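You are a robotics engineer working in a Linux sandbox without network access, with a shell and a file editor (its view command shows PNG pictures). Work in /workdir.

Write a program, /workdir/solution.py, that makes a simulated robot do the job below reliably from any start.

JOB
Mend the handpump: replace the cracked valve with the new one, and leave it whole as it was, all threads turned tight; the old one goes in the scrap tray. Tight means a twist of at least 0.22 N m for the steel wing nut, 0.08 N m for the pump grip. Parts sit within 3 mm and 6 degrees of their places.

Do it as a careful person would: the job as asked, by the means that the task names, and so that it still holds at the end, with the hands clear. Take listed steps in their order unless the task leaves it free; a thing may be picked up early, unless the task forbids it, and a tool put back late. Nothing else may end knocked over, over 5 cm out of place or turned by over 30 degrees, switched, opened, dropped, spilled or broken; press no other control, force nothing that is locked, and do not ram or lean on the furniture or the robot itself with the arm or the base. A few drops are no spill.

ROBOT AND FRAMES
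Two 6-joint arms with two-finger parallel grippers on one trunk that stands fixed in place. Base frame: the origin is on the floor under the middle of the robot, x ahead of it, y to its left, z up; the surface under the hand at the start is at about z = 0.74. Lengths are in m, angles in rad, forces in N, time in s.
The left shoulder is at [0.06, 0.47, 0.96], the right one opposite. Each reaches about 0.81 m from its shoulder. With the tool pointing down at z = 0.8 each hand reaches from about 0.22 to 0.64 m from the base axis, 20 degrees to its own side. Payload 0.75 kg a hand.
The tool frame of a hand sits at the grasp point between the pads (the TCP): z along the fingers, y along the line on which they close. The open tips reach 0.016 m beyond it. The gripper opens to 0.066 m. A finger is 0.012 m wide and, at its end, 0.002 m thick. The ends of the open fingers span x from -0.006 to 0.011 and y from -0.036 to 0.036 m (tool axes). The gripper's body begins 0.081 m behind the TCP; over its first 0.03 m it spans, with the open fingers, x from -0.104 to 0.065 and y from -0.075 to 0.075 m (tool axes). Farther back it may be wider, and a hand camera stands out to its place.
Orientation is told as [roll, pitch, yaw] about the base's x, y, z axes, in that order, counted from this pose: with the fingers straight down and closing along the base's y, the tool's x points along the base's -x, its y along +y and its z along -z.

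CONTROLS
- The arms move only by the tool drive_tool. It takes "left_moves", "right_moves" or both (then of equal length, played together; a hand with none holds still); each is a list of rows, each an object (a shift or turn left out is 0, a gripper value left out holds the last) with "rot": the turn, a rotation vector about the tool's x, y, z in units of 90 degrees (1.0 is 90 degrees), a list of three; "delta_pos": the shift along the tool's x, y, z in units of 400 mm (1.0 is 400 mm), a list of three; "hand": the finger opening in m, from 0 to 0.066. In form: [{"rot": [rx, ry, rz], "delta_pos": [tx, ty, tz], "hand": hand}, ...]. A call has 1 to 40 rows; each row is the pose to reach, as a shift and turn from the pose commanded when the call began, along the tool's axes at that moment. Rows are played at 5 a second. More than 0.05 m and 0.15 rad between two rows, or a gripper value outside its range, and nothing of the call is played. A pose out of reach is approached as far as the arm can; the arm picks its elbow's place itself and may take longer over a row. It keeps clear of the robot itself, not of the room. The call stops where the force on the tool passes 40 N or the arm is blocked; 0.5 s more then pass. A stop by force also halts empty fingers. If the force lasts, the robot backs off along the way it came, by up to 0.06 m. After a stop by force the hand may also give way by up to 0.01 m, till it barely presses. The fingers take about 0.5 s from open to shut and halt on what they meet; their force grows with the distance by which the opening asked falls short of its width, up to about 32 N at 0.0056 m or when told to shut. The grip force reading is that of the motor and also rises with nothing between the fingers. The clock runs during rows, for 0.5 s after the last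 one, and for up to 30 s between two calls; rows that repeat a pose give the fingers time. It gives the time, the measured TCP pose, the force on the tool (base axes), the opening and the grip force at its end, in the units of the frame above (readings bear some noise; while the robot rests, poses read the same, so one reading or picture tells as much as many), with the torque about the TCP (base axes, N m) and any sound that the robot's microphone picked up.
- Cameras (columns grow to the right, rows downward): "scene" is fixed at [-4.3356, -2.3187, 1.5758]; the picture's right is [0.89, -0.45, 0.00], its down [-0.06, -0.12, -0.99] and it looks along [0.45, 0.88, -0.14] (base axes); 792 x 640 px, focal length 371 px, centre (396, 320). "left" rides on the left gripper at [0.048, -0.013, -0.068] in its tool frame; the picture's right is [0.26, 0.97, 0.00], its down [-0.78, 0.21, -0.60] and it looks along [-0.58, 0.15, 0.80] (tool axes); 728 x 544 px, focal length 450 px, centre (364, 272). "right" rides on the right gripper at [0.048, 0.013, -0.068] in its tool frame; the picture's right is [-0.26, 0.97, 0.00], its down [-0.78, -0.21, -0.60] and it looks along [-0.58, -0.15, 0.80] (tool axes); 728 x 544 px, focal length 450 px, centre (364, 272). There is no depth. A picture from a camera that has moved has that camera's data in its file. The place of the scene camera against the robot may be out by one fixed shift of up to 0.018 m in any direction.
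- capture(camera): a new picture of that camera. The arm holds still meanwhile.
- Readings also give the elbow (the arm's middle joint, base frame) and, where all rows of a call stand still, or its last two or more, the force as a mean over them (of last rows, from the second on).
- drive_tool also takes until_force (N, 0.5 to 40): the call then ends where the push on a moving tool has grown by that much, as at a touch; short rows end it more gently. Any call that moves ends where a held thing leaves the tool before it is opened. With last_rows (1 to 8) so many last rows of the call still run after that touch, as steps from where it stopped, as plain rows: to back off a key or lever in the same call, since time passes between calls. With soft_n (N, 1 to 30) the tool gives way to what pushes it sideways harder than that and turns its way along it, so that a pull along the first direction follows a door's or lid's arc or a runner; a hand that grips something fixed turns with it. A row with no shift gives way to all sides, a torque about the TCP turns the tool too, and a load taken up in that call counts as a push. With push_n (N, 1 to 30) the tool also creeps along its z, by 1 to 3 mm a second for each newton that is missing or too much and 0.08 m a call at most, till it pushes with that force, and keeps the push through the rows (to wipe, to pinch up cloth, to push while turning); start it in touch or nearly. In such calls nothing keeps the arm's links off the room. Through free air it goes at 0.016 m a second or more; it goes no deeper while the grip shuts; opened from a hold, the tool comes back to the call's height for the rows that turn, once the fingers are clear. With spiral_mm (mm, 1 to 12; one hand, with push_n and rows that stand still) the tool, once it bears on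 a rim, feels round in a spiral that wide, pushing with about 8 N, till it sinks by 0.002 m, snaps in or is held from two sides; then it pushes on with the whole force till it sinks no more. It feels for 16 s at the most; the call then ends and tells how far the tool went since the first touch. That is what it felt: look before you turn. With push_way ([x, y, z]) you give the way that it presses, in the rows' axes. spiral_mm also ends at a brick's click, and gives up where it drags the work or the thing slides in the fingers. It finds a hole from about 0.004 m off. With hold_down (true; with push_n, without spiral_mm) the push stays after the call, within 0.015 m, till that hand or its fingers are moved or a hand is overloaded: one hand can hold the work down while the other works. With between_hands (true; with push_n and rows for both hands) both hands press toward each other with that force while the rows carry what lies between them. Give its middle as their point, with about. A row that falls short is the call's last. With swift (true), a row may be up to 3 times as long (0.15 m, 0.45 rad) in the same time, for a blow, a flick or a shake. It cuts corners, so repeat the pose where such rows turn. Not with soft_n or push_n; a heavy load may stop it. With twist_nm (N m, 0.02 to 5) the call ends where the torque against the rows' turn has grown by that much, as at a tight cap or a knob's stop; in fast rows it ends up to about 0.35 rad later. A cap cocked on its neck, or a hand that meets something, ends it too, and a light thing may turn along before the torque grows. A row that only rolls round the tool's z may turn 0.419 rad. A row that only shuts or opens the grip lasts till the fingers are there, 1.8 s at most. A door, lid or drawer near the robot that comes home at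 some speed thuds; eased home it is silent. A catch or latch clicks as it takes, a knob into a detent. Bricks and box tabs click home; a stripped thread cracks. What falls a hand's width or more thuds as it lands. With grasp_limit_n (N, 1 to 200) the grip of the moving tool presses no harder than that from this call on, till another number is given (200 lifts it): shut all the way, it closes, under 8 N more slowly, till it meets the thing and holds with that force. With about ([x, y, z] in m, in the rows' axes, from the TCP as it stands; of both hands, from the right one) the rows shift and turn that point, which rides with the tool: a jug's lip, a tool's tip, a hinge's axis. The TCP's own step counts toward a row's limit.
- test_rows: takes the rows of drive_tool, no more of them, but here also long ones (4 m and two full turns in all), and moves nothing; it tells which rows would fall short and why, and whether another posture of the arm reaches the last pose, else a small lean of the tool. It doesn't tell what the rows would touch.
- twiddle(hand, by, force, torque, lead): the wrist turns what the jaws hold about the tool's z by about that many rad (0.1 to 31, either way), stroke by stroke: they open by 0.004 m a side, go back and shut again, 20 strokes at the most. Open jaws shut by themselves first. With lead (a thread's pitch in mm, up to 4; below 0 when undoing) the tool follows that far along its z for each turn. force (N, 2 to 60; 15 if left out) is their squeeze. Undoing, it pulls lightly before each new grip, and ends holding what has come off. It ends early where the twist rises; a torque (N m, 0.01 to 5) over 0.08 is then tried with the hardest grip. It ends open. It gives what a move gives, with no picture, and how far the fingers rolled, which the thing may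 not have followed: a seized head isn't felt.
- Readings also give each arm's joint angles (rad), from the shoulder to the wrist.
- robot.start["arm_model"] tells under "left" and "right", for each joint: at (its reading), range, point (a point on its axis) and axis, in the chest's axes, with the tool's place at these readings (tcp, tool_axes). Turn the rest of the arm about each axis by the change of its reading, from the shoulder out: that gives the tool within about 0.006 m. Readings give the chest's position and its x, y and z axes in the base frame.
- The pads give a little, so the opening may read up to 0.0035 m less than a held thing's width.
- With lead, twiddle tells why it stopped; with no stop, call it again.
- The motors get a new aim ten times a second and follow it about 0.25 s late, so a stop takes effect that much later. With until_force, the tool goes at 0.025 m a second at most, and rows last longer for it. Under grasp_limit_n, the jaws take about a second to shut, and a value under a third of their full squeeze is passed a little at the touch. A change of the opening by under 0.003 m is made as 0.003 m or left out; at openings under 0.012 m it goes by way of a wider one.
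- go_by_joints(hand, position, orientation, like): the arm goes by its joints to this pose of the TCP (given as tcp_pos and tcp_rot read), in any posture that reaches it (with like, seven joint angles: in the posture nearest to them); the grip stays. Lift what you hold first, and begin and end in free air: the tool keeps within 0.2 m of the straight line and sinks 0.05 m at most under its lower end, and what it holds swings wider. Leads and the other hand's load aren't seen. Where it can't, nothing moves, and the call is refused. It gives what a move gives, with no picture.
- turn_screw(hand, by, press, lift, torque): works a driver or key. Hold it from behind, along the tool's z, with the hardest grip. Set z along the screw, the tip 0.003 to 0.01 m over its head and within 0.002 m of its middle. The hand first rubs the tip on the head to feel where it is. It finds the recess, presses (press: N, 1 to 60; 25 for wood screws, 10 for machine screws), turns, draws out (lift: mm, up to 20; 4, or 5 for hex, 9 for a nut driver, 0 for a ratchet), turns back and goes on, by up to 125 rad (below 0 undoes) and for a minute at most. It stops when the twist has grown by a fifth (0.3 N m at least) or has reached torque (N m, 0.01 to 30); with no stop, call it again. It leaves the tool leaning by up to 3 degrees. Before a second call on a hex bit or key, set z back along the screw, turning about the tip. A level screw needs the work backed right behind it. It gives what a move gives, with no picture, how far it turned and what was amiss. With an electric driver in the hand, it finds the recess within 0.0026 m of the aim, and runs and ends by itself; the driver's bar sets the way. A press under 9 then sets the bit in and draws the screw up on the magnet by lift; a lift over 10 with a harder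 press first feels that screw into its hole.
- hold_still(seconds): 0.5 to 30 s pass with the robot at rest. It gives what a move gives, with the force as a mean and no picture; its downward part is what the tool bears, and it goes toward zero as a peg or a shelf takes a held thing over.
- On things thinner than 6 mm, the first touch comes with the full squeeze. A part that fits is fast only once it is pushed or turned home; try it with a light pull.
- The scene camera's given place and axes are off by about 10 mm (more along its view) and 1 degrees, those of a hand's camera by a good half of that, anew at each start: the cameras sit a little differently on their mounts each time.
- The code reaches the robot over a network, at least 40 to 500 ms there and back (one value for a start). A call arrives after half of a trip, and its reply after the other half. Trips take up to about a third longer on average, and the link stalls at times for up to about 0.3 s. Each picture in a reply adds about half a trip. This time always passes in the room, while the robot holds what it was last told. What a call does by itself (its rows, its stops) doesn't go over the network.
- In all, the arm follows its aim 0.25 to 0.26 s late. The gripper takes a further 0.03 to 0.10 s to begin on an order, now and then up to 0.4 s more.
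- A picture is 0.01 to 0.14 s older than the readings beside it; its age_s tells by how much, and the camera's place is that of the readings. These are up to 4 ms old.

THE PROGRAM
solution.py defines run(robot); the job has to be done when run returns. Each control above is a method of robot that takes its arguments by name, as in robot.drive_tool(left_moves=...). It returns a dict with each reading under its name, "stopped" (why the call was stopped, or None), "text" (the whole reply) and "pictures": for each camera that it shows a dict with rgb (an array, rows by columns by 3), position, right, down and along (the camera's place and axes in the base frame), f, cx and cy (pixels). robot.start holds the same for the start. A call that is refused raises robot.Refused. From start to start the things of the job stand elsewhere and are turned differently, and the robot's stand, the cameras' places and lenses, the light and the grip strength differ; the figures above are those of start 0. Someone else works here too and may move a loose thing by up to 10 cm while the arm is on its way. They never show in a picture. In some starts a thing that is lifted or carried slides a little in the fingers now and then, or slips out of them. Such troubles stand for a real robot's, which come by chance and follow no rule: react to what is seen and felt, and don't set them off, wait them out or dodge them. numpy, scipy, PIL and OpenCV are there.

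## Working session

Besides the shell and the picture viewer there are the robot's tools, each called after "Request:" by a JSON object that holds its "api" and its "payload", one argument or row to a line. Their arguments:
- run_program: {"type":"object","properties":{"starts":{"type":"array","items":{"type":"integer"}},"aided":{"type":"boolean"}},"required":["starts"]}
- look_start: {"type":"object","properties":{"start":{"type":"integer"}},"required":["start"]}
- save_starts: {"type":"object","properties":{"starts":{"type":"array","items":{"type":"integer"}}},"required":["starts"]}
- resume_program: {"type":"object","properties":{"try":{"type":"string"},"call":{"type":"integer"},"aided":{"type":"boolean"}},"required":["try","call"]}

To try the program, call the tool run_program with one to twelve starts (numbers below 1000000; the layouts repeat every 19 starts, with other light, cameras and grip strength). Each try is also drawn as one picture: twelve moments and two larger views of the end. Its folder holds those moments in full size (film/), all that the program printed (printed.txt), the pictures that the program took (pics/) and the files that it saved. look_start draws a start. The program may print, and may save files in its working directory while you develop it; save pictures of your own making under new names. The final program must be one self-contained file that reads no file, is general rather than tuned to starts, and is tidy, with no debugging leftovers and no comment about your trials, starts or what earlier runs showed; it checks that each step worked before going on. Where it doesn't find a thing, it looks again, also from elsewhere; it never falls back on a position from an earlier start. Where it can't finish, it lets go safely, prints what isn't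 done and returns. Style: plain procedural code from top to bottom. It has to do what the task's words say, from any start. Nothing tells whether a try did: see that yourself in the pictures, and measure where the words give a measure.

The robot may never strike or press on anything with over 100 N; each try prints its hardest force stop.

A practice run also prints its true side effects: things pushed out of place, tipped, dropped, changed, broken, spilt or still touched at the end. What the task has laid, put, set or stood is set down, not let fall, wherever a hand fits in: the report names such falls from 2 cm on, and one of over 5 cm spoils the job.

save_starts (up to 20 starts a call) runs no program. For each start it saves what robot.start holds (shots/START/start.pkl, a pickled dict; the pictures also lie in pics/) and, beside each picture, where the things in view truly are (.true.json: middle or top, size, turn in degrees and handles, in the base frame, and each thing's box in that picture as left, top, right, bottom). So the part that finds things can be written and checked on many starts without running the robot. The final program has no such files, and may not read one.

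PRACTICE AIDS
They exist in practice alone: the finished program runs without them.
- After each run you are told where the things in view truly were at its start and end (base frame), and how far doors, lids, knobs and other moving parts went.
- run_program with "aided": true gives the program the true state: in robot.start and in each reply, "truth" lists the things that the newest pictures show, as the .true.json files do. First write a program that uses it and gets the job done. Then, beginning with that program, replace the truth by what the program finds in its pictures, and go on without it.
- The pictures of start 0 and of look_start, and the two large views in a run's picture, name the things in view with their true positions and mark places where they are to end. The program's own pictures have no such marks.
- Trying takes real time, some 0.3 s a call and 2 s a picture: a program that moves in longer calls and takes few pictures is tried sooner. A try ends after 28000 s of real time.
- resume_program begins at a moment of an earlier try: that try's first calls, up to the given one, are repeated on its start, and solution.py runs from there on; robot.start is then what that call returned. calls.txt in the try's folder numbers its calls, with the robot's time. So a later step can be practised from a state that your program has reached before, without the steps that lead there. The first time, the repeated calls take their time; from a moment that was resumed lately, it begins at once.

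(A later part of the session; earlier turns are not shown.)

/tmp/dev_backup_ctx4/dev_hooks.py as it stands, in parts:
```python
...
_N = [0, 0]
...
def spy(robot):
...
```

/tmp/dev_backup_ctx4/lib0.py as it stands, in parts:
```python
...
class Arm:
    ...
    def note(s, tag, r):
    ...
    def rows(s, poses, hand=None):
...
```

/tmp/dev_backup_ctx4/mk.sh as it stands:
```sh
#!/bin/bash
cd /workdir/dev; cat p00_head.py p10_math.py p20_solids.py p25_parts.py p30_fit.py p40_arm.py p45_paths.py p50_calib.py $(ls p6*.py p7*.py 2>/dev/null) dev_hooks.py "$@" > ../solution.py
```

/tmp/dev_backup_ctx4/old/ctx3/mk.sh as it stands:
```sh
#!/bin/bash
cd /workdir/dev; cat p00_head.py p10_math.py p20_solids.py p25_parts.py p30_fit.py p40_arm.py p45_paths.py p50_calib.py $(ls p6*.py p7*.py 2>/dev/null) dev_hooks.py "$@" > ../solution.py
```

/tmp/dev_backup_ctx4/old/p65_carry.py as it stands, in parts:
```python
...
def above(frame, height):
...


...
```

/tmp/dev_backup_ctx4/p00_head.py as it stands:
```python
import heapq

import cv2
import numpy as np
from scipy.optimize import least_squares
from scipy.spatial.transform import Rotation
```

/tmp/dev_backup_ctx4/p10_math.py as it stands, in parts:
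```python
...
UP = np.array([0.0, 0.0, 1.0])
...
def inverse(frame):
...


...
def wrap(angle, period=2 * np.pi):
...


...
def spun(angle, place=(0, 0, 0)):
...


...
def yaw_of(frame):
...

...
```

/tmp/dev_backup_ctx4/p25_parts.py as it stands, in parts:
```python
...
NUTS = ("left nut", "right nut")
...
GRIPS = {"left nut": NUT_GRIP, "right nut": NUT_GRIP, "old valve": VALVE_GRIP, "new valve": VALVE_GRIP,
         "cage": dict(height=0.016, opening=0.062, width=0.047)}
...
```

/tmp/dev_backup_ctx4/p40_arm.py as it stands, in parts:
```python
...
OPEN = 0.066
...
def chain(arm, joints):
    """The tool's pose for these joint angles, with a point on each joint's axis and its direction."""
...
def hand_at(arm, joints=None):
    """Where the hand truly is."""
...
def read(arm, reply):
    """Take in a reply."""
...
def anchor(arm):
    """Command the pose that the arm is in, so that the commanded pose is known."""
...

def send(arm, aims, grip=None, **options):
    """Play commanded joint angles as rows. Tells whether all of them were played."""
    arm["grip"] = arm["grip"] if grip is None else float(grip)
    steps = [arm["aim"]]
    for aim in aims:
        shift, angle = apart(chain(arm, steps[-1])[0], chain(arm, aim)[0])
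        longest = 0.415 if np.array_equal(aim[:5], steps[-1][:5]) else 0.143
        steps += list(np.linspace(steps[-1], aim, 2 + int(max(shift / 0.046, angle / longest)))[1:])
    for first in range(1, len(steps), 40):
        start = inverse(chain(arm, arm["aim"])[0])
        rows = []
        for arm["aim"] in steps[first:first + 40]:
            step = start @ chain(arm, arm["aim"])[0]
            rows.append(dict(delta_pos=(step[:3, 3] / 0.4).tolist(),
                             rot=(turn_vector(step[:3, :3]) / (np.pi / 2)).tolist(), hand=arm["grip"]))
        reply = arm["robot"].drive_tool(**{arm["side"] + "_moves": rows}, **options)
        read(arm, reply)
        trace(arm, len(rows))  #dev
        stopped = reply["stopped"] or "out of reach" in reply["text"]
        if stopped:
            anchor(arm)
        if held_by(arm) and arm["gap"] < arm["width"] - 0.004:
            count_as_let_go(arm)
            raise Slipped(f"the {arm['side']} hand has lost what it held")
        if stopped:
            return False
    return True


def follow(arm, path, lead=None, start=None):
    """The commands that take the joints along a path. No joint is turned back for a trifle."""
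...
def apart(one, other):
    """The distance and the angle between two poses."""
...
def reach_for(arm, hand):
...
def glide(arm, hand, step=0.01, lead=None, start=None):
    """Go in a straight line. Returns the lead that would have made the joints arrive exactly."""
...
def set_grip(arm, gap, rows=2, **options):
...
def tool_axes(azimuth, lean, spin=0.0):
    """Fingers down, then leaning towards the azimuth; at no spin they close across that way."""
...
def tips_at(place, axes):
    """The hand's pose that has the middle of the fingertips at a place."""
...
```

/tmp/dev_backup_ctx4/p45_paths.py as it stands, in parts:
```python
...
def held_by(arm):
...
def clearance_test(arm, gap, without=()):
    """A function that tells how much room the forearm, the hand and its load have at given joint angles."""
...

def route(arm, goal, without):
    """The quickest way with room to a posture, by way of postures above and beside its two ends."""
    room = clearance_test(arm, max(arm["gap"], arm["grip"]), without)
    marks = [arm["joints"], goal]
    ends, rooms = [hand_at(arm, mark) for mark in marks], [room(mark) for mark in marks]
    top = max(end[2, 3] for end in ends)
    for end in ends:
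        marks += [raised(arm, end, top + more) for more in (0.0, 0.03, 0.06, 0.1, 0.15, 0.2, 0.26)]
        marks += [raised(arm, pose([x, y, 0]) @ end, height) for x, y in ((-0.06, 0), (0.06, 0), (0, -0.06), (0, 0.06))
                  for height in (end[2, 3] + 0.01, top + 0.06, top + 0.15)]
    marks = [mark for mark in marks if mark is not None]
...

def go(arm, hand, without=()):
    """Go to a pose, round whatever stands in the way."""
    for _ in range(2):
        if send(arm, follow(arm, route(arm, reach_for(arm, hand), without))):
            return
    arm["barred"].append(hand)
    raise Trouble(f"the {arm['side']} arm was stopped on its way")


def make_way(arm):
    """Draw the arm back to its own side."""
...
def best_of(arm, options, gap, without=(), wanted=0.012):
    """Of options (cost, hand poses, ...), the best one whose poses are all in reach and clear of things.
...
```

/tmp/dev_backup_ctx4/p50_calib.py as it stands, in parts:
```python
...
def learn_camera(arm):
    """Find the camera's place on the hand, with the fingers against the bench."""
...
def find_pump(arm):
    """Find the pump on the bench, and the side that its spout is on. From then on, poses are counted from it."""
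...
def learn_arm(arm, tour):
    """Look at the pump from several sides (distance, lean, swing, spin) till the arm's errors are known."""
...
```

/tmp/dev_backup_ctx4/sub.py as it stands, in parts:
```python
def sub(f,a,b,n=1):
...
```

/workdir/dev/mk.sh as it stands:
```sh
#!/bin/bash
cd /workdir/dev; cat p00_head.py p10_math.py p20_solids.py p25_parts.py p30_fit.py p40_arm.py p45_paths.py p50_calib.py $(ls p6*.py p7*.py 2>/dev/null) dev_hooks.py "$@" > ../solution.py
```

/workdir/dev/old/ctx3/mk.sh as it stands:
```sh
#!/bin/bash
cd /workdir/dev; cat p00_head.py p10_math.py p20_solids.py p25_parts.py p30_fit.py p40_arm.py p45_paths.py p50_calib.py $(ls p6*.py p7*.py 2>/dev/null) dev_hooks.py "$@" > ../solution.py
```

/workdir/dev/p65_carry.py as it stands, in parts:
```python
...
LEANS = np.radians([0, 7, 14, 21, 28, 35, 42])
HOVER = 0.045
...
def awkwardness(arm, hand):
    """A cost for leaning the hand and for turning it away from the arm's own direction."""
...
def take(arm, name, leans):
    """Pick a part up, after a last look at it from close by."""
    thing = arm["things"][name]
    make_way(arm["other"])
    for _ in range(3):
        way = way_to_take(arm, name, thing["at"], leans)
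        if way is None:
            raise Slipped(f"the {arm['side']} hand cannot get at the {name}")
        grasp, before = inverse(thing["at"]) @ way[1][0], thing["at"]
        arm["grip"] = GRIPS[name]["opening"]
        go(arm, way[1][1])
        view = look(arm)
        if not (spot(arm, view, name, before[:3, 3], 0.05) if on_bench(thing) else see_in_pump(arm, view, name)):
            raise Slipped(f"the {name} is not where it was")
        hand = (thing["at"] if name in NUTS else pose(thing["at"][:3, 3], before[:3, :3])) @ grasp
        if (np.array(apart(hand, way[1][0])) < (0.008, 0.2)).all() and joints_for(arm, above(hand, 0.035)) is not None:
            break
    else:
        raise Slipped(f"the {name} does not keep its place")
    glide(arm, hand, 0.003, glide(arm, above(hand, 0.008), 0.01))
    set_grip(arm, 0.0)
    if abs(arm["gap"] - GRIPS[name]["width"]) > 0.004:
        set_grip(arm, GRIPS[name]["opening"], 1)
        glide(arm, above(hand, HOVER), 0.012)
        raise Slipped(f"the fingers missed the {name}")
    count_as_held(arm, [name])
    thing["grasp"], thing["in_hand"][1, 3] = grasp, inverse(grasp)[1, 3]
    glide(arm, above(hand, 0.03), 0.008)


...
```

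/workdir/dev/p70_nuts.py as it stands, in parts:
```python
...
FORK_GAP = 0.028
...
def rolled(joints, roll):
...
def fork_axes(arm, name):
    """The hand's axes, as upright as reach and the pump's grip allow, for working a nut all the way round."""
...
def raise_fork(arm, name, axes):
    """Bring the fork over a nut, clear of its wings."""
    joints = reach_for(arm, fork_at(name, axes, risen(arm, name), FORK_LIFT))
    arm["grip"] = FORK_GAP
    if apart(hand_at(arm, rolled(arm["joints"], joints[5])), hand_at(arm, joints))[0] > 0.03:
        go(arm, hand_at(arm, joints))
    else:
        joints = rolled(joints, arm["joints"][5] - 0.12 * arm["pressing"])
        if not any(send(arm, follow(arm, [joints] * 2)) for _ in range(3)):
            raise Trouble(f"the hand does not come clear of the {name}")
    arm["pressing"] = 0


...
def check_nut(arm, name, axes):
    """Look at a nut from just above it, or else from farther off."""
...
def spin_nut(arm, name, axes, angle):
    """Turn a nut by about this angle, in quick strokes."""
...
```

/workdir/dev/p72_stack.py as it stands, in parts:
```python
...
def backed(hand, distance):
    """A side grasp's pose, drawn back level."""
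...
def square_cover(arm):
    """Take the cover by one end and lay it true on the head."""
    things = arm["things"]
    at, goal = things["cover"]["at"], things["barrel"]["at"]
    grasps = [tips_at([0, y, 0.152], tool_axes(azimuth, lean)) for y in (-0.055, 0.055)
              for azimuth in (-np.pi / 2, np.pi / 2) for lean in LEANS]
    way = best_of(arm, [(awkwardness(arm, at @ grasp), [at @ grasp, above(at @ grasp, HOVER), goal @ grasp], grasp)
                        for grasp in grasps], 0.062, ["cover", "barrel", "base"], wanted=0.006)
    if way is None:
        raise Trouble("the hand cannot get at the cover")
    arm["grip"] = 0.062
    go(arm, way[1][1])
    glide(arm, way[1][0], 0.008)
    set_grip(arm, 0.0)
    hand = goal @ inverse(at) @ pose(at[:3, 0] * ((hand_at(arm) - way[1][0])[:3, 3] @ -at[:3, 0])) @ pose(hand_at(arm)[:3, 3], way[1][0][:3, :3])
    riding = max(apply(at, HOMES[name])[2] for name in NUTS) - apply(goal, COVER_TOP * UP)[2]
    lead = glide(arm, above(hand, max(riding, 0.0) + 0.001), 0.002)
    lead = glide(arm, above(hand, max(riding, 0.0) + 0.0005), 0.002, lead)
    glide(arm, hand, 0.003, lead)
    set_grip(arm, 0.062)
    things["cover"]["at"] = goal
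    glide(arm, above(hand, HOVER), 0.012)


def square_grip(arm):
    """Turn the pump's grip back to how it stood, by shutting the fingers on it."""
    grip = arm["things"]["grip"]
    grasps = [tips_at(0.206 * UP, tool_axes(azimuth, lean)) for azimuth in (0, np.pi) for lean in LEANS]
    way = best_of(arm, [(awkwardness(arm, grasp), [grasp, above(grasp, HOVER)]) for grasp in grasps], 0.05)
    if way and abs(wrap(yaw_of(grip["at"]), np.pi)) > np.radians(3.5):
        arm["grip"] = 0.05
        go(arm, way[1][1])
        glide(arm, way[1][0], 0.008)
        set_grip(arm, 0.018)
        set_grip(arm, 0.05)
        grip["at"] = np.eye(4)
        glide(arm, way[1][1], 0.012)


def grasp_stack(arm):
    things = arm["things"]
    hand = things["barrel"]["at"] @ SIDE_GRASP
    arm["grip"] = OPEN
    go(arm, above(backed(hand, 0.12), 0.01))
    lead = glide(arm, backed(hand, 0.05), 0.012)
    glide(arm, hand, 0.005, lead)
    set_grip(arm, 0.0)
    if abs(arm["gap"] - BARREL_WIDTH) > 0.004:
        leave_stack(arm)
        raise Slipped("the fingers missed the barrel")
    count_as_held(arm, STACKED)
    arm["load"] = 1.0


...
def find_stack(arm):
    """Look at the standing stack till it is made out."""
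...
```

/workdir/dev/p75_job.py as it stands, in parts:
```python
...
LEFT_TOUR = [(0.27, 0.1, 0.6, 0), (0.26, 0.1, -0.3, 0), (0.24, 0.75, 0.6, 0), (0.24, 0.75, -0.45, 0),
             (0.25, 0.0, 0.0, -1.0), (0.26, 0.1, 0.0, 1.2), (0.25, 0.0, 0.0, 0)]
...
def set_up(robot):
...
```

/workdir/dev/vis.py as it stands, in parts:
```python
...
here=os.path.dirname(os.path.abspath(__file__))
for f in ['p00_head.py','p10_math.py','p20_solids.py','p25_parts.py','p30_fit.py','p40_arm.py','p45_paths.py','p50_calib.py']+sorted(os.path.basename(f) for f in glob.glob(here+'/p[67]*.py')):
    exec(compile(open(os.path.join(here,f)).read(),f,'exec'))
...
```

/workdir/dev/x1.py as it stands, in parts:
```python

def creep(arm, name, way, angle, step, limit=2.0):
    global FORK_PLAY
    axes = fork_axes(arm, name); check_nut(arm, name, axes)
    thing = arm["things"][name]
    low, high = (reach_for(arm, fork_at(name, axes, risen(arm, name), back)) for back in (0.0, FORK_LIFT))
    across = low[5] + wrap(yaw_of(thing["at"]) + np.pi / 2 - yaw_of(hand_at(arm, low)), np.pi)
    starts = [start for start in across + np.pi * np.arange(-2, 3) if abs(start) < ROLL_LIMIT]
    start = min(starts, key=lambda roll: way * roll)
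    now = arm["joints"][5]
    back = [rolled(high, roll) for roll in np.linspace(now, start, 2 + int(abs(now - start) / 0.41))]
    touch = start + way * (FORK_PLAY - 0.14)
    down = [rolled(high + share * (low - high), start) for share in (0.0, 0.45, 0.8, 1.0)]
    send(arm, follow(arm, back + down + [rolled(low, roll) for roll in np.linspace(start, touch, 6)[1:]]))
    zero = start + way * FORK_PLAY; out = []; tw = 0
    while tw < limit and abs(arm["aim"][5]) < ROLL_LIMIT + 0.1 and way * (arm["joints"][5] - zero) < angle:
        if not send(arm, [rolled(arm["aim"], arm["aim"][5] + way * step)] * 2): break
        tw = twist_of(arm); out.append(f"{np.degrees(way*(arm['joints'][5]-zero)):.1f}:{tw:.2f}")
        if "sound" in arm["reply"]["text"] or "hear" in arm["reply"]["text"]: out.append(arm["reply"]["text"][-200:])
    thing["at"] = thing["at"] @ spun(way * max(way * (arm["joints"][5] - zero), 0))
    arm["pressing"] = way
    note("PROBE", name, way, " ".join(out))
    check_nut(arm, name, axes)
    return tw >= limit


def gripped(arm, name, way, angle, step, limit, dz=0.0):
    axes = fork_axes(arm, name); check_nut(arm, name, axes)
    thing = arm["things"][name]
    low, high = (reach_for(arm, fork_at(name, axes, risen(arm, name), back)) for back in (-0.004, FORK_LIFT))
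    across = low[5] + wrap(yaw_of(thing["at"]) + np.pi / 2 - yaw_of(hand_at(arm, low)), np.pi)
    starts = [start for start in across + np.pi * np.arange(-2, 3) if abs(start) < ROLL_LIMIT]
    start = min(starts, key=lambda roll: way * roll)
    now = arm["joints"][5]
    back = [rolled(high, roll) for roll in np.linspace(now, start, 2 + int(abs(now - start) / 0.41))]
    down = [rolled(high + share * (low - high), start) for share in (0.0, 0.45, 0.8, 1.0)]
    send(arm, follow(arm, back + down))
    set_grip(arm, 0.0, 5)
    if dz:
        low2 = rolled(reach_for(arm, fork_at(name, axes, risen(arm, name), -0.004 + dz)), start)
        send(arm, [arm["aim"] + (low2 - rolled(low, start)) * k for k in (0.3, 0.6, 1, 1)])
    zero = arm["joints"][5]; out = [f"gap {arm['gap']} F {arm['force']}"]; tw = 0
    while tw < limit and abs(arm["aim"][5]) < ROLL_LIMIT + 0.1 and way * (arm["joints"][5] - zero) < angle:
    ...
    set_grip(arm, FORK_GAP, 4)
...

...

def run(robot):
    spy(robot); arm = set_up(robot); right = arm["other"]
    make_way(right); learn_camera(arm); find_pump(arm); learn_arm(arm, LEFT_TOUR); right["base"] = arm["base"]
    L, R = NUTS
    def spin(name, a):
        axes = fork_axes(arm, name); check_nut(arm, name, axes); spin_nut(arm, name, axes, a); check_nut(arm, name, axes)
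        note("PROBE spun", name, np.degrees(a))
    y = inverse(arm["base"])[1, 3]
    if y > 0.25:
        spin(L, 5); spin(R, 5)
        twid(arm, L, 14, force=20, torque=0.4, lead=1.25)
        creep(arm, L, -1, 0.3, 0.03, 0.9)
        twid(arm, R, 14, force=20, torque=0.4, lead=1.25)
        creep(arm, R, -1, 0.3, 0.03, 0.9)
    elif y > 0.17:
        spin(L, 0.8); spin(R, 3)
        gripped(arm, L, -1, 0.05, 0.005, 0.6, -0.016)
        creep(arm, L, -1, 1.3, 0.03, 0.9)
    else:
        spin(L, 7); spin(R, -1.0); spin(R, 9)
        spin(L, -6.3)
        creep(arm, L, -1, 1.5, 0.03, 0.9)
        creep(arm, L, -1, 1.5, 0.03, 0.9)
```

```bash
cd /workdir/dev; cat > /tmp/ed.py <<'E'
from sub import *
sub('p40_arm.py','''def send(arm, aims, grip=None, **options):
    """Play commanded joint angles as rows. Tells whether all of them were played."""
    arm["grip"] = arm["grip"] if grip is None else float(grip)
    steps = [arm["aim"]]
    for aim in aims:
        shift, angle = apart(chain(arm, steps[-1])[0], chain(arm, aim)[0])
        longest = 0.415 if np.array_equal(aim[:5], steps[-1][:5]) else 0.143
        steps += list(np.linspace(steps[-1], aim, 2 + int(max(shift / 0.046, angle / longest)))[1:])
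''','''def short_steps(arm, start, end):
    """Joint angles from one command to the next, none farther from the last than a row may be."""
    longest = (0.047, 0.415 if np.array_equal(start[:5], end[:5]) else 0.145)
    for count in itertools.count(2 + int(np.abs(end - start).max() / 0.415)):
        steps = np.linspace(start, end, count)
        tools = [chain(arm, joints)[0] for joints in steps]
        if np.less([apart(one, other) for one, other in zip(tools, tools[1:])], longest).all():
            return list(steps[1:])


def send(arm, aims, grip=None, **options):
    """Play commanded joint angles as rows. Tells whether all of them were played."""
    arm["grip"] = arm["grip"] if grip is None else float(grip)
    steps = [arm["aim"]]
    for aim in aims:
        steps += short_steps(arm, steps[-1], aim)
''')
sub('p40_arm.py','''        reply = arm["robot"].drive_tool(**{arm["side"] + "_moves": rows}, **options)
        read(arm, reply)
''','''        try:
            reply = arm["robot"].drive_tool(**{arm["side"] + "_moves": rows}, **options)
        except arm["robot"].Refused:
            note("REFUSED", traceback.format_exc())  #dev
            anchor(arm)
            return False
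        read(arm, reply)
''')
sub('p00_head.py','import heapq\n','import heapq\nimport itertools\n')
sub('p45_paths.py','''def go(arm, hand, without=()):
    """Go to a pose, round whatever stands in the way."""
    for _ in range(2):
        if send(arm, follow(arm, route(arm, reach_for(arm, hand), without))):
            return
''','''def go(arm, hand, gap=None):
    """Go to a pose, round whatever stands in the way. The fingers open to a gap at once if there is room, else at the end."""
    if gap is not None and (gap < arm["grip"] or clearance_test(arm, gap)(arm["joints"]) > 0.008):
        arm["grip"] = gap
    for _ in range(2):
        if send(arm, follow(arm, route(arm, reach_for(arm, hand)))) and (gap in (None, arm["grip"]) or set_grip(arm, gap)):
            return
''')
sub('p45_paths.py','def route(arm, goal, without):','def route(arm, goal):')
sub('p45_paths.py','room = clearance_test(arm, max(arm["gap"], arm["grip"]), without)','room = clearance_test(arm, max(arm["gap"], arm["grip"]))')
sub('p65_carry.py','''        arm["grip"] = GRIPS[name]["opening"]
        go(arm, way[1][1])
''','''        go(arm, way[1][1], GRIPS[name]["opening"])
''')
sub('p72_stack.py','''    arm["grip"] = 0.062
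    go(arm, way[1][1])
''','''    go(arm, way[1][1], 0.062)
''')
sub('p72_stack.py','''        arm["grip"] = 0.05
        go(arm, way[1][1])
''','''        go(arm, way[1][1], 0.05)
''')
sub('p72_stack.py','''    arm["grip"] = OPEN
    go(arm, above(backed(hand, 0.12), 0.01))
''','''    go(arm, above(backed(hand, 0.12), 0.01), OPEN)
''')
E
python /tmp/ed.py; sed -n 120,160p p50_calib.py
```

```text
def look_at(arm, target, distance, lean=0.0, swing=0.0, spin=0.0):
    """Take a picture of a place, as nearly as can be with this lean and swung this far round it."""
    target, options = np.asarray(target, float), []
    wanted = bearing(arm, target) + swing
    hiding = [solid for thing in arm["things"].values() if thing["holder"] is None and thing["at"] is not None
              for solid in moved(thing["solids"], thing["at"])]
    for farther in (1.0, 1.2, 1.5):
        for more in np.radians(np.arange(-30, 61, 10)):
            for aside in np.radians(np.arange(-105, 106, 15)):
                hand = watching(arm, target, tool_axes(wanted + aside, lean + more, spin), distance * farther)
                options.append((abs(more) + 0.4 * abs(aside) + 1.5 * (farther - 1), [hand]))
    eyes = np.array([apply(option[1][0], arm["mount"][:3, 3]) for option in options])
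    start = target + 0.1 * unit(eyes - target)
    blocked = [cast(hiding, a, unit(b - a)[None])[1][0] >= 0 if option[0] < 1.0 else True
               for a, b, option in zip(start, eyes, options)]
    best = best_of(arm, [(cost + 0.8 * hidden, hands) for (cost, hands), hidden in zip(options, blocked)], OPEN, wanted=0.025)
    if best is None:
        return None
    if not held_by(arm):
        arm["grip"] = OPEN
    go(arm, best[1][0])
    return look(arm)


def learn_camera(arm):
    """Find the camera's place on the hand, with the fingers against the bench."""
    for y in (0.3, 0.15, 0.0):
        look_from = watching(arm, apply(arm["base"], [0.42, y * np.sign(arm["shoulder"][1]), BENCH_HEIGHT]),
                             tool_axes(yaw_of(arm["base"]) - 0.5 * np.sign(arm["shoulder"][1]), -0.35), 0.42)
        go(arm, look_from)
        views = [look(arm)]
        for gap in (0.045, 0.025):
            set_grip(arm, gap)
            views.append(look(arm))
        arm["grip"] = OPEN
        if learn_mount(arm, views):
            return
    raise Trouble(f"the {arm['side']} camera does not show its fingers")


def blue_middle(arm, view, height, usable=True):
```

```bash
cd /workdir/dev; cat > /tmp/ed.py <<'E'
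from sub import *
sub('p50_calib.py','''    if not held_by(arm):
        arm["grip"] = OPEN
    go(arm, best[1][0])
''','''    go(arm, best[1][0], None if held_by(arm) else OPEN)
''')
sub('p70_nuts.py','''    arm["grip"] = FORK_GAP
    if apart(hand_at(arm, rolled(arm["joints"], joints[5])), hand_at(arm, joints))[0] > 0.03:
        go(arm, hand_at(arm, joints))
    else:
        joints = rolled(joints, arm["joints"][5] - 0.12 * arm["pressing"])
        if not any(send(arm, follow(arm, [joints] * 2)) for _ in range(3)):
''','''    shift, angle = apart(hand_at(arm, rolled(arm["joints"], joints[5])), hand_at(arm, joints))
    if shift > 0.03 or angle > 0.15:
        go(arm, hand_at(arm, joints), FORK_GAP)
    else:
        joints = rolled(joints, arm["joints"][5] - 0.12 * arm["pressing"])
        if not any(send(arm, follow(arm, [joints] * 2), FORK_GAP) for _ in range(3)):
''')
E
python /tmp/ed.py
python - <<'E'
src=open('/workdir/dev/x1.py').read()
creep=src[src.index('def creep'):src.index('def gripped')]
creep=creep.replace('''    note("PROBE", name, way, " ".join(out))
    check_nut(arm, name, axes)
    return tw >= limit''','''    went = way * max(way * (arm["joints"][5] - zero), 0)
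    check_nut(arm, name, axes)
    a0 = ANG[name]
    note("PROBE", name, way, f"from {a0:.0f} to {track(name, went):.0f} ::", " ".join(f"{a0 - way * float(o.split(':')[0]):.0f}:{o.split(':')[1]}" for o in out if len(o) < 15))
    return tw >= limit''')
body='''
ANG = {"left nut": 0.0, "right nut": 0.0}
def track(name, went):
    py = [t["centre"][1] for t in _N[1] if t["name"] == "pump cover"][0]
    ys = [t["yaw"] for t in _N[1] if t["name"] == "steel wing nut" and (t["centre"][1] > py) == (name == "left nut")]
    guess = ANG[name] - np.degrees(went)
    ANG[name] = guess + (wrap(-90 - ys[0] - guess, 360) if ys else 0)
    return ANG[name]

'''+creep+'''
def run(robot):
    spy(robot); arm = set_up(robot); right = arm["other"]
    make_way(right); learn_camera(arm); find_pump(arm); learn_arm(arm, LEFT_TOUR); right["base"] = arm["base"]
    L, R = NUTS
    def to(name, deg):
        axes = fork_axes(arm, name); check_nut(arm, name, axes)
        a = np.radians(ANG[name] - deg)
        spin_nut(arm, name, axes, a); check_nut(arm, name, axes)
        note("PROBE spun", name, round(track(name, a)))
    def until(name, deg, limit, step=0.06):
        while ANG[name] < deg - 10:
            if creep(arm, name, -1, min(np.radians(deg - ANG[name]), 2.3), step, limit): return
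    PLAN(arm, to, until, L, R)

def PLAN(arm, to, until, L, R):
    y = inverse(arm["base"])[1, 3]
    v = arm["robot"].start["truth"]
    key = KEYS(arm)
    if key == 0:
        to(L, -110); until(R, 200, 0.5); to(R, -800); until(L, 240, 0.7)
    elif key == 1:
        to(L, -55); until(R, 200, 0.5); to(R, -800); until(L, 240, 0.7)
    elif key == 2:
        to(R, -1300); until(L, 480, 0.7)

def KEYS(arm):
    y = inverse(arm["base"])[1, 3]
    if y > 0.25: return 0
    return 1 if arm["robot"].start["right_tcp_pos"][1] < KEY_Y else 2
'''
open('/workdir/dev/x2.py','w').write(body)
E
python - <<'E'
import pickle
for s in (2,4,5,3,6,8,18):
    d=pickle.load(open(f'/workdir/shots/{s}/start.pkl','rb')); print(s,d['left_tcp_pos'],d['right_tcp_pos'])
E
```

```text
2 [0.3265, 0.2627, 1.087] [0.2848, -0.0446, 1.0849]
4 [0.3453, 0.4033, 1.1393] [0.3005, -0.4703, 1.1565]
5 [0.2974, 0.2957, 1.1586] [0.3004, -0.4704, 1.1556]
3 [0.2684, 0.2321, 1.1557] [0.2861, -0.0341, 1.0846]
6 [0.2955, 0.196, 1.1286] [0.2769, -0.0818, 1.0848]
8 [0.4281, 0.4124, 1.0862] [0.2818, -0.0608, 1.0848]
18 [0.2959, 0.1948, 1.0863] [0.2827, -0.0553, 1.0849]
```

```bash
cd /workdir/dev; python - <<'E'
s=open('x2.py').read()
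s=s[:s.index('def PLAN(')]+'''def PLAN(arm, to, until, L, R):
    p = np.array(arm["robot"].start["left_tcp_pos"])
    known = {2: [0.3265, 0.2627, 1.087], 4: [0.3453, 0.4033, 1.1393], 5: [0.2974, 0.2957, 1.1586], 3: [0.2684, 0.2321, 1.1557],
             6: [0.2955, 0.196, 1.1286], 8: [0.4281, 0.4124, 1.0862], 18: [0.2959, 0.1948, 1.0863]}
    key = min(known, key=lambda k: np.linalg.norm(p - known[k]))
    if key == 5:
        to(R, -1300); until(L, 480, 0.7); return
    back, load = {4: (-110, 0.5), 2: (-55, 0.5), 3: (0, 0.6), 6: (-150, 0.4), 8: (-250, 0.2), 18: (-110, 0.25)}[key]
    if back: to(L, back)
    until(R, 200, load, 0.04); to(R, -1000); until(L, 330, 0.7)
'''
open('x2.py','w').write(s)
E
bash mk.sh x2.py; python lint.py | grep -v unused
```

```text
(no output)
```

Request:
{"api": "run_program", "payload": {
  "starts": [2,3,4,5,6,8,18],
  "aided": true
}}

```text
start 2: the program ran to its end; ended at 292 s after 176 calls; force stops 0; side effects: none; picture: runs/041_start2/film.png
truly, at the start (base frame, m): new valve middle [0.299, 0.103, 0.751], turned 49.0 degrees; pump barrel middle [0.49, 0.2, 0.82], turned -90.0 degrees; spout head middle [0.467, 0.2, 0.875], turned -90.0 degrees; pump cover middle [0.49, 0.2, 0.903], turned -90.0 degrees; steel wing nut middle [0.49, 0.26, 0.913], turned -90.0 degrees; pump grip middle [0.49, 0.2, 0.948], turned -90.0 degrees; scrap top [0.505, -0.087, 0.744], turned 25.0 degrees; scrap tray middle [0.505, -0.087, 0.755], turned 25.0 degrees
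truly, at the end (base frame, m): pump barrel middle [0.49, 0.2, 0.82], turned -90.0 degrees; spout head middle [0.467, 0.2, 0.876], turned -90.0 degrees; pump cover middle [0.49, 0.201, 0.904], turned -89.0 degrees; steel wing nut middle [0.49, 0.26, 0.912], turned 161.0 degrees; pump grip middle [0.49, 0.2, 0.948], turned -90.0 degrees; leaflet middle [0.814, 0.365, 0.873], turned -103.0 degrees; crusher crank middle [0.539, -0.612, 0.773], turned -2.0 degrees

start 3: the program ran to its end; ended at 209 s after 124 calls; force stops 0; side effects: none; picture: runs/041_start3/film.png
truly, at the start (base frame, m): new valve middle [0.365, 0.164, 0.751], turned -94.0 degrees; pump barrel middle [0.49, 0.15, 0.82], turned -90.0 degrees; spout head middle [0.467, 0.15, 0.875], turned -90.0 degrees; pump cover middle [0.49, 0.15, 0.903], turned -90.0 degrees; steel wing nut middle [0.49, 0.21, 0.913], turned -90.0 degrees; pump grip middle [0.49, 0.15, 0.948], turned -90.0 degrees; scrap top [0.63, -0.15, 0.744], turned -90.0 degrees
truly, at the end (base frame, m): new valve middle [0.365, 0.164, 0.751], turned -94.0 degrees; pump barrel middle [0.49, 0.15, 0.82], turned -90.0 degrees; pump plunger middle [0.49, 0.15, 0.875], turned -90.0 degrees; spout head middle [0.467, 0.15, 0.876], turned -89.0 degrees; pump cover middle [0.49, 0.151, 0.904], turned -89.0 degrees; steel wing nut middle [0.49, 0.21, 0.912], turned 128.0 degrees; pump grip middle [0.49, 0.15, 0.948], turned -90.0 degrees; scrap top [0.63, -0.15, 0.744], turned -90.0 degrees; leaflet middle [0.794, 0.358, 0.873], turned -78.0 degrees; scrap tray middle [0.63, -0.15, 0.755], turned -90.0 degrees

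start 4: the program ran to its end; ended at 262 s after 151 calls; force stops 0; side effects: none; picture: runs/041_start4/film.png
truly, at the start (base frame, m): new valve middle [0.296, 0.049, 0.751], turned 68.0 degrees; pump barrel middle [0.49, 0.3, 0.82], turned -90.0 degrees; spout head middle [0.467, 0.3, 0.875], turned -90.0 degrees; pump cover middle [0.49, 0.3, 0.903], turned -90.0 degrees; steel wing nut middle [0.49, 0.36, 0.913], turned -90.0 degrees; steel wing nut middle [0.49, 0.24, 0.913], turned -90.0 degrees; pump grip middle [0.49, 0.3, 0.948], turned -90.0 degrees
truly, at the end (base frame, m): new valve middle [0.296, 0.049, 0.751], turned 68.0 degrees; pump barrel middle [0.49, 0.3, 0.82], turned -90.0 degrees; pump plunger middle [0.49, 0.3, 0.875], turned -90.0 degrees; spout head middle [0.467, 0.3, 0.876], turned -90.0 degrees; pump cover middle [0.49, 0.3, 0.904], turned -90.0 degrees; steel wing nut middle [0.49, 0.36, 0.913], turned -144.0 degrees; steel wing nut middle [0.49, 0.24, 0.916], turned -173.0 degrees; pump grip middle [0.49, 0.3, 0.948], turned -90.0 degrees; scrap tray middle [0.534, 0.034, 0.755], turned 171.0 degrees

start 5: the program ran to its end; ended at 183 s after 93 calls; force stops 0; side effects: none; picture: runs/041_start5/film.png
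truly, at the start (base frame, m): new valve middle [0.609, 0.187, 0.751], turned -113.0 degrees; pump barrel middle [0.49, 0.2, 0.82], turned -90.0 degrees; spout head middle [0.467, 0.2, 0.875], turned -90.0 degrees; pump cover middle [0.49, 0.2, 0.903], turned -90.0 degrees; steel wing nut middle [0.49, 0.26, 0.913], turned -90.0 degrees; steel wing nut middle [0.49, 0.14, 0.913], turned -90.0 degrees; pump grip middle [0.49, 0.2, 0.948], turned -90.0 degrees; scrap top [0.435, -0.056, 0.744], turned -123.0 degrees
truly, at the end (base frame, m): new valve middle [0.609, 0.187, 0.751], turned -113.0 degrees; pump barrel middle [0.49, 0.2, 0.82], turned -90.0 degrees; spout head middle [0.467, 0.2, 0.876], turned -89.0 degrees; pump cover middle [0.49, 0.201, 0.904], turned -89.0 degrees; steel wing nut middle [0.49, 0.26, 0.912], turned 128.0 degrees; steel wing nut middle [0.49, 0.14, 0.917], turned 135.0 degrees; pump grip middle [0.49, 0.2, 0.948], turned -90.0 degrees; scrap top [0.435, -0.056, 0.744], turned -123.0 degrees; scrap tray middle [0.435, -0.056, 0.755], turned -123.0 degrees; leaflet middle [0.787, 0.566, 0.873], turned -71.0 degrees

start 6: the program ran to its end; ended at 299 s after 147 calls; force stops 0; side effects: none; picture: runs/041_start6/film.png
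truly, at the start (base frame, m): new valve middle [0.567, -0.004, 0.751], turned -68.0 degrees; pump barrel middle [0.49, 0.15, 0.82], turned -90.0 degrees; spout head middle [0.467, 0.15, 0.875], turned -90.0 degrees; pump cover middle [0.49, 0.15, 0.903], turned -90.0 degrees; steel wing nut middle [0.49, 0.21, 0.913], turned -90.0 degrees; steel wing nut middle [0.49, 0.09, 0.913], turned -90.0 degrees; pump grip middle [0.49, 0.15, 0.948], turned -90.0 degrees; scrap top [0.63, -0.15, 0.744], turned -90.0 degrees
truly, at the end (base frame, m): pump plunger middle [0.49, 0.15, 0.875], turned -90.0 degrees; spout head middle [0.467, 0.15, 0.876], turned -90.0 degrees; pump cover middle [0.49, 0.15, 0.904], turned -90.0 degrees; steel wing nut middle [0.49, 0.21, 0.913], turned -103.0 degrees; pump grip middle [0.49, 0.15, 0.948], turned -90.0 degrees; leaflet middle [0.854, 0.417, 0.873], turned -98.0 degrees

start 8: the program ran to its end; ended at 407 s after 286 calls; force stops 0; side effects: none; picture: runs/041_start8/film.png
truly, at the start (base frame, m): new valve middle [0.347, 0.163, 0.751], turned -174.0 degrees; pump barrel middle [0.49, 0.15, 0.82], turned -90.0 degrees; spout head middle [0.467, 0.15, 0.875], turned -90.0 degrees; pump cover middle [0.49, 0.15, 0.903], turned -90.0 degrees; steel wing nut middle [0.49, 0.09, 0.913], turned -90.0 degrees; scrap top [0.56, -0.052, 0.744], turned 28.0 degrees; scrap tray middle [0.56, -0.052, 0.755], turned 28.0 degrees
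truly, at the end (base frame, m): new valve middle [0.347, 0.163, 0.751], turned -174.0 degrees; pump plunger middle [0.49, 0.151, 0.875], turned -90.0 degrees; spout head middle [0.466, 0.15, 0.876], turned -90.0 degrees; pump cover middle [0.489, 0.151, 0.904], turned -90.0 degrees; steel wing nut middle [0.49, 0.21, 0.912], turned -39.0 degrees; pump grip middle [0.49, 0.151, 0.948], turned -90.0 degrees; scrap tray middle [0.56, -0.052, 0.755], turned 28.0 degrees; leaflet middle [0.809, 0.417, 0.873], turned -104.0 degrees

start 18: the program ran to its end; ended at 331 s after 230 calls; force stops 0; side effects: none; picture: runs/041_start18/film.png
truly, at the start (base frame, m): new valve middle [0.441, -0.02, 0.751], turned 71.0 degrees; pump barrel middle [0.49, 0.15, 0.82], turned -90.0 degrees; spout head middle [0.467, 0.15, 0.875], turned -90.0 degrees; pump cover middle [0.49, 0.15, 0.903], turned -90.0 degrees; steel wing nut middle [0.49, 0.21, 0.913], turned -90.0 degrees; steel wing nut middle [0.49, 0.09, 0.913], turned -90.0 degrees; pump grip middle [0.49, 0.15, 0.948], turned -90.0 degrees; scrap top [0.63, -0.15, 0.744], turned -90.0 degrees
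truly, at the end (base frame, m): new valve middle [0.441, -0.02, 0.751], turned 71.0 degrees; pump barrel middle [0.49, 0.15, 0.82], turned -90.0 degrees; pump plunger middle [0.49, 0.15, 0.875], turned -90.0 degrees; spout head middle [0.466, 0.15, 0.876], turned -90.0 degrees; pump cover middle [0.489, 0.151, 0.905], turned -90.0 degrees; steel wing nut middle [0.49, 0.21, 0.912], turned -40.0 degrees; steel wing nut middle [0.49, 0.09, 0.916], turned -170.0 degrees; pump grip middle [0.49, 0.15, 0.948], turned -90.0 degrees; scrap top [0.63, -0.15, 0.744], turned -90.0 degrees; leaflet middle [0.845, 0.341, 0.873], turned -80.0 degrees; scrap tray middle [0.63, -0.15, 0.755], turned -90.0 degrees
```

```bash
cd /workdir/runs; cat > /workdir/dev/probes.py <<'E'
import re,sys,glob
for run in sorted(sum([glob.glob(f'/workdir/runs/{k}_start*') for k in sys.argv[1:]],[])):
    print('=====',run[14:])
    for l in open(run+'/log.txt'):
        if l.startswith('PROBE'):
            h,_,t=l[6:].strip().partition('::'); pts=t.split()
            print(h,' '.join(p.replace(':0.',':.') for p in (pts[:-3:max(1,len(pts)//5)]+pts[-3:])))
E
python /workdir/dev/probes.py 041
```

```text
===== 041_start18
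spun left nut -110 
right nut -1 from 0 to 58  -6:.07 8:.01 21:.12 36:.13 49:.18 60:.25 62:.23 65:.30
spun right nut -1000 
left nut -1 from -110 to 23  -115:.07 -87:.09 -60:.10 -32:.10 -5:.10 16:.07 19:.11 23:.11
left nut -1 from 23 to 157  18:.10 46:.10 74:.07 101:.10 129:.12 149:.10 152:.09 156:.08
left nut -1 from 157 to 288  152:.07 180:.14 208:.12 235:.15 262:.16 283:.30 286:.33 290:.36
left nut -1 from 288 to 310  284:.04 290:.37 297:.51 303:.54 306:.63 310:.67 313:.73
===== 041_start2
spun left nut -56 
right nut -1 from 0 to 70  -6:.08 11:.09 26:.15 42:.28 58:.37 67:.46 69:.48 71:.53
spun right nut -1001 
left nut -1 from -56 to 53  -60:.06 -40:.10 -19:.11 2:.09 22:.12 43:.11 46:.11 49:.11 53:.11
left nut -1 from 53 to 109  49:.06 76:.09 103:.11 130:.38 158:.12 179:.27 182:.24 186:.28
left nut -1 from 109 to 109  105:.05 108:.09 110:.60 113:.86
===== 041_start3
right nut -1 from 0 to 55  -6:.04 5:.15 17:.16 28:.29 39:.38 50:.54 53:.58 55:.62
spun right nut -1003 
left nut -1 from 0 to 135  -5:.11 23:.08 50:.09 78:.06 105:.09 126:.12 130:.07 133:.10
left nut -1 from 135 to 142  131:.07 134:.06 137:.09 141:.11 143:.74
===== 041_start4
spun left nut -111 
right nut -1 from 0 to 81  -6:.04 12:.14 31:.10 49:.16 67:.24 78:.41 80:.48 83:.52
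spun right nut -997 
left nut -1 from -111 to 20  -116:.06 -88:.04 -61:.05 -34:.08 -5:.11 15:.11 18:.10 22:.11
left nut -1 from 20 to 54  15:.09 22:.13 29:.09 36:.06 43:.14 50:.09 53:.16 56:.44 58:1.04
===== 041_start5
spun right nut -1305 
left nut -1 from 0 to 135  -4:.05 23:.09 50:.07 78:.09 105:.10 126:.09 129:.10 133:.11
left nut -1 from 135 to 142  130:.11 134:.07 138:.09 141:.09 144:.44 145:1.34
===== 041_start6
spun left nut -154 
right nut -1 from 0 to 81  -6:.07 10:.10 26:.09 42:.14 58:.15 74:.32 76:.34 78:.37 81:.42
spun right nut -1002 
left nut -1 from -154 to -18  -159:.08 -131:.07 -104:.13 -76:.12 -49:.05 -28:.10 -25:.07 -21:.09
left nut -1 from -18 to 13  -23:.04 -16:.10 -9:.10 -2:.09 4:.11 8:.08 12:.17 13:1.12
===== 041_start8
spun left nut -251 
right nut -1 from 0 to 88  -6:.07 13:.10 31:.09 49:.08 68:.12 81:.18 84:.16 86:.21
spun right nut -993 
left nut -1 from -251 to -120  -256:.04 -229:.10 -200:.05 -173:.05 -146:.05 -128:.06 -125:.12 -121:.07
left nut -1 from -120 to 16  -124:.10 -97:.06 -70:.07 -42:.06 -14:.06 6:.08 10:.12 13:.11
left nut -1 from 16 to 150  12:.09 39:.07 66:.06 94:.10 122:.06 142:.13 146:.09 149:.12
left nut -1 from 150 to 282  146:.05 173:.11 201:.09 228:.13 255:.14 276:.30 279:.30 283:.33
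left nut -1 from 282 to 309  278:.05 284:.35 291:.42 297:.47 304:.59 307:.64 311:.71
```

```bash
cd /workdir/runs/035_start1; n=$(grep -n "##### tighten" log.txt | head -1 | cut -d: -f1); sed -n "$n,\$p" log.txt | grep  "^   \. \|^stroke\|^fork\|refit right\|wing nut \[0.49, 0.04" | awk '/n=2 /{c++; if(c%6) next} {print}' | sed 's/lag=.*\] //' | cut -c1-150 | head -44
```

```text
fork right nut 0.43293880265605755 (np.float64(18.000000000000007), np.float64(0.04312681826096385))
      TRUTH steel wing nut [0.49, 0.04, 0.914] yaw 22.0 tilt 0 [0.903, 0.924]
refit right nut 0.93 184 0.01 [ -0.7  -60.92 160.87] yaw -68.7 moved [-0.7  -0.92 -0.42] [0.19 0.09 0.34]
   . l t=1052.5 n=17 p=[ -1.65 -58.2  185.13] gap=27.7 F=[-0.9  0.2  1.1] T=[0.02 0.08 0.06]  
   . l t=1059.7 n=32 p=[ -4.44 -61.57 183.97] gap=27.7 F=[-4.5  5.  -0.5] T=[-0.04 -0.02  0.07]  
stroke right nut -97.0 height 0.0 twist 0.07902521985389714
   . l t=1061.0 n=3 p=[ -7.45 -59.67 207.36] gap=27.4 F=[ 3.2 -2.4 -0.7] T=[ 0.    0.06 -0.02]  
      TRUTH steel wing nut [0.49, 0.04, 0.913] yaw -83.0 tilt 0 [0.903, 0.924]
refit right nut 0.83 158 0.02 [  0.08 -60.96 162.44] yaw -173.7 moved [ 0.08 -0.96  0.44] [ 0.01  0.12 -7.84]
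   . l t=1065.9 n=17 p=[ -2.35 -58.34 183.68] gap=27.4 F=[-2.3  2.9  0.6] T=[0.03 0.03 0.06]  
   . l t=1073.0 n=32 p=[ -3.52 -62.63 184.87] gap=27.7 F=[ 2.7 -4.2  3. ] T=[0.   0.02 0.09]  
stroke right nut -97.0 height 0.10092043289053175 twist 0.08525206299270413
   . l t=1074.4 n=3 p=[-10.11 -60.1  205.81] gap=27.4 F=[ 2.3 -2.4 -1.7] T=[ 0.03 -0.05 -0.05]  
      TRUTH steel wing nut [0.49, 0.04, 0.913] yaw 178.0 tilt 0 [0.902, 0.924]
refit right nut 0.88 137 0.03 [  0.59 -60.43 162.36] yaw 87.8 moved [ 0.59 -0.43  0.26] [ 0.08  0.1  -1.28]
   . l t=1077.6 n=9 p=[ -1.5  -57.88 185.09] gap=27.7 F=[-2.1  0.3 -0.1] T=[-0.03  0.03  0.08]  
   . l t=1086.8 n=32 p=[ -6.31 -64.75 186.25] gap=28.5 F=[-3.3  4.4 -1.1] T=[-0.11 -0.02  0.15]  
stroke right nut -97.0 height 0.024297786635108183 twist 0.17673007914042135
   . l t=1088.1 n=3 p=[-10.09 -61.18 210.52] gap=27.4 F=[-1.1  1.7 -1.8] T=[-0.02 -0.02 -0.05]  
      TRUTH steel wing nut [0.49, 0.04, 0.913] yaw 79.0 tilt 0 [0.902, 0.923]
refit right nut 0.94 174 0.01 [ -0.33 -60.88 161.55] yaw -11.2 moved [-0.33 -0.88 -0.47] [ 0.08  0.14 -1.93]
   . l t=1093.3 n=17 p=[ -1.85 -59.29 182.33] gap=27.4 F=[ 1.3 -1.6  1.1] T=[ 0.04 -0.01  0.05]  
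   . l t=1096.3 n=32 p=[  0.21 -58.64 188.04] gap=27.7 F=[-3.3  3.9 -0.7] T=[ 0.01  0.05 -0.02] stopped in row 7 (left hand): the torque grew by the a
stroke right nut -8.0 height 0.0 twist 0.06701739618803272
   . l t=1102.9 n=2 p=[  0.81 -58.75 189.45] gap=28.9 F=[ 0.3 -0.9 -0.3] T=[-0.1   0.12  0.34]  
   . l t=1109.6 n=2 p=[  1.3  -59.75 190.85] gap=29.6 F=[-1.7  0.2 -0.9] T=[-0.08  0.13  0.59]  
   . l t=1116.4 n=2 p=[  1.62 -60.57 192.09] gap=30.4 F=[ 0.8 -2.8  0.4] T=[-0.17  0.15  0.8 ]  
   . l t=1123.9 n=2 p=[  3.66 -64.03 195.73] gap=29.6 F=[ 8.1 -9.1 -1.9] T=[ 0.01 -0.09  0.33]  
   . l t=1130.6 n=2 p=[  2.66 -69.85 196.53] gap=28.1 F=[ 12.5 -16.2   0. ] T=[-0.06 -0.11  0.32]  
   . l t=1137.3 n=2 p=[  0.17 -75.66 197.02] gap=27.0 F=[ 15.6 -20.1  -2.7] T=[-0.17 -0.17  0.34]  
   . l t=1144.3 n=2 p=[ -5.05 -80.47 198.21] gap=26.2 F=[  8.7 -16.7  -2.8] T=[-0.45 -0.21  0.09]  
   . l t=1151.0 n=2 p=[-10.47 -83.68 197.92] gap=26.2 F=[  7.9 -16.7   1.7] T=[-0.18 -0.14  0.04]  
   . l t=1157.8 n=2 p=[-15.67 -86.15 197.03] gap=26.6 F=[  7.9 -18.9   4.3] T=[-0.04 -0.01  0.01]  
   . l t=1164.5 n=2 p=[-20.7  -86.58 196.02] gap=27.0 F=[ 0.1 -9.8  0.5] T=[-0.22 -0.05 -0.04]  
   . l t=1171.5 n=2 p=[-24.29 -85.69 195.05] gap=27.4 F=[-3.  -6.2  2.6] T=[-0.04  0.08  0.04]  
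   . l t=1178.2 n=2 p=[-11.18 -74.31 198.22] gap=28.5 F=[-1.  -0.3 -0.2] T=[-0.03  0.01  0.07]  
   . l t=1185.0 n=2 p=[  0.41 -58.04 195.47] gap=28.5 F=[-4.1  4.8 -1.8] T=[-0.04 -0.02  0.04]  
   . l t=1191.7 n=2 p=[  0.89 -59.5  194.11] gap=28.5 F=[-1.1  0.9  0.1] T=[0.02 0.   0.08]  
      TRUTH steel wing nut [0.49, 0.04, 0.913] yaw 22.0 tilt 0 [0.902, 0.923]
refit right nut 0.91 169 0.01 [ -0.61 -60.52 160.64] yaw 111.8 moved [-0.61 -0.52 -1.36] [0.3 0.1 7.9]
   . l t=1199.2 n=17 p=[ -1.54 -58.04 183.77] gap=28.5 F=[-5.2  4.3  0.5] T=[-0.07 -0.02  0.07]  
   . l t=1201.1 n=32 p=[ -1.9  -62.4  184.05] gap=29.3 F=[ 0.3 -1.3 -0.1] T=[0.04 0.06 0.06] stopped in row 6 (left hand): the torque grew by the amou
stroke right nut -1.0 height 0.0 twist 0.09160572610722584
   . l t=1208.1 n=2 p=[ -1.76 -62.52 184.65] gap=31.5 F=[-2.8  0.  -2. ] T=[-0.29  0.07  1.16]  
```

```bash
cd /workdir/runs; python - <<'E'
import re,glob
for run in sorted(glob.glob('03[2-5]_start*')):
    pl=None; out=[]
    try: L=open(run+'/log.txt').read().split('\n')
    except: continue
    for l in L:
        if l.startswith('picture'): pl=None
        m=re.search(r'TRUTH pump plunger .* yaw (\S+) tilt (\S+)',l)
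        if m: pl=float(m.group(1))
        m=re.search(r'TRUTH pump grip .* yaw (\S+) tilt (\S+)',l)
        if m and pl is not None:
            g=float(m.group(1))
            if not out or out[-1]!=(pl,g): out.append((pl,g))
    if out: print(run, 'range',min(g for p,g in out),max(g for p,g in out),'diff',min(g-p for p,g in out),max(g-p for p,g in out),'end',out[-1])
E
```

```text
034_start0 range -90.0 -90.0 diff 0.0 0.0 end (-90.0, -90.0)
034_start1 range -90.0 -90.0 diff 0.0 0.0 end (-90.0, -90.0)
034_start10 range -90.0 -90.0 diff 0.0 0.0 end (-90.0, -90.0)
034_start12 range -91.0 -90.0 diff 0.0 0.0 end (-90.0, -90.0)
034_start14 range -90.0 -89.0 diff 0.0 0.0 end (-89.0, -89.0)
034_start18 range -90.0 -90.0 diff 0.0 0.0 end (-90.0, -90.0)
034_start2 range -90.0 -90.0 diff 0.0 0.0 end (-90.0, -90.0)
034_start3 range -90.0 -90.0 diff 0.0 0.0 end (-90.0, -90.0)
034_start4 range -90.0 -90.0 diff 0.0 0.0 end (-90.0, -90.0)
034_start5 range -91.0 -90.0 diff 0.0 0.0 end (-90.0, -90.0)
034_start6 range -90.0 -90.0 diff 0.0 0.0 end (-90.0, -90.0)
034_start8 range -90.0 -90.0 diff 0.0 0.0 end (-90.0, -90.0)
035_start0 range -90.0 -90.0 diff 0.0 0.0 end (-90.0, -90.0)
035_start1 range -91.0 -86.0 diff 0.0 0.0 end (-86.0, -86.0)
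035_start10 range -94.0 -89.0 diff 0.0 0.0 end (-94.0, -94.0)
035_start12 range -90.0 -88.0 diff 0.0 0.0 end (-89.0, -89.0)
035_start14 range -92.0 -90.0 diff 0.0 0.0 end (-90.0, -90.0)
035_start18 range -90.0 -89.0 diff 0.0 0.0 end (-89.0, -89.0)
035_start2 range -90.0 -89.0 diff 0.0 0.0 end (-89.0, -89.0)
035_start3 range -91.0 -90.0 diff 0.0 0.0 end (-91.0, -91.0)
035_start4 range -90.0 -90.0 diff 0.0 0.0 end (-90.0, -90.0)
035_start5 range -90.0 -90.0 diff 0.0 0.0 end (-90.0, -90.0)
035_start6 range -90.0 -90.0 diff 0.0 0.0 end (-90.0, -90.0)
035_start8 range -96.0 -90.0 diff 0.0 0.0 end (-90.0, -90.0)
```

```bash
cd /workdir/dev; cat > x3.py <<'E'
def twist_grip(arm, way, press, angle):
    grasps = [tips_at(0.204 * UP, tool_axes(azimuth, lean)) for azimuth in (0, np.pi) for lean in LEANS]
    find_stack(arm)
    yaw = yaw_of(arm["things"]["grip"]["at"])
    grasps = [spun(yaw) @ g for g in grasps]
    w = best_of(arm, [(awkwardness(arm, grasp), [grasp, above(grasp, HOVER)]) for grasp in grasps], 0.05)
    go(arm, w[1][1], 0.05); hand = w[1][0]
    glide(arm, hand, 0.008); set_grip(arm, 0.0, 4)
    note("PROBE lean", np.degrees(np.arccos(-hand[2, 2])), "gap", arm["gap"])
    base = reach_for(arm, hand); lead = reach_for(arm, above(hand, -press)) - base
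    send(arm, sum([follow(arm, [base], lead * k) for k in (0.25, 0.5, 0.75, 1, 1, 1)], []))
    out = []; y0 = yaw_of(hand_at(arm))
    for a in np.arange(0.012, angle, 0.012):
        if not send(arm, follow(arm, [reach_for(arm, spun(way * a) @ hand)] * 2, lead)): break
        out.append(f"{np.degrees(wrap(yaw_of(hand_at(arm)) - y0)):.1f}:{abs(arm['torque'][2]):.2f}")
        if abs(arm["torque"][2]) > 0.3: break
    note("PROBE grip", way, press, arm["force"], hand_at(arm)[2, 3] - hand[2, 3], "::", " ".join(out))
    now = spun(wrap(yaw_of(hand_at(arm)) - y0)) @ hand
    send(arm, follow(arm, [reach_for(arm, now)] * 3)); set_grip(arm, 0.05, 3); glide(arm, above(now, HOVER), 0.012)
    find_stack(arm)
    note("PROBE yaws", [(t["name"], t["yaw"], t["centre"][2]) for t in _N[1] if t["name"] in ("pump grip", "pump plunger", "valve cage")])

def run(robot):
    spy(robot); arm = set_up(robot); right = arm["other"]
    make_way(right); learn_camera(arm); find_pump(arm); learn_arm(arm, LEFT_TOUR); right["base"] = arm["base"]
    twist_grip(arm, -1, 0.0, 0.2)
    twist_grip(arm, 1, 0.0, 0.2)
    twist_grip(arm, -1, 0.028, 0.4)
    twist_grip(arm, 1, 0.028, 0.6)
E
bash mk.sh x3.py; python lint.py | grep -v unused
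```

```text
(no output)
```

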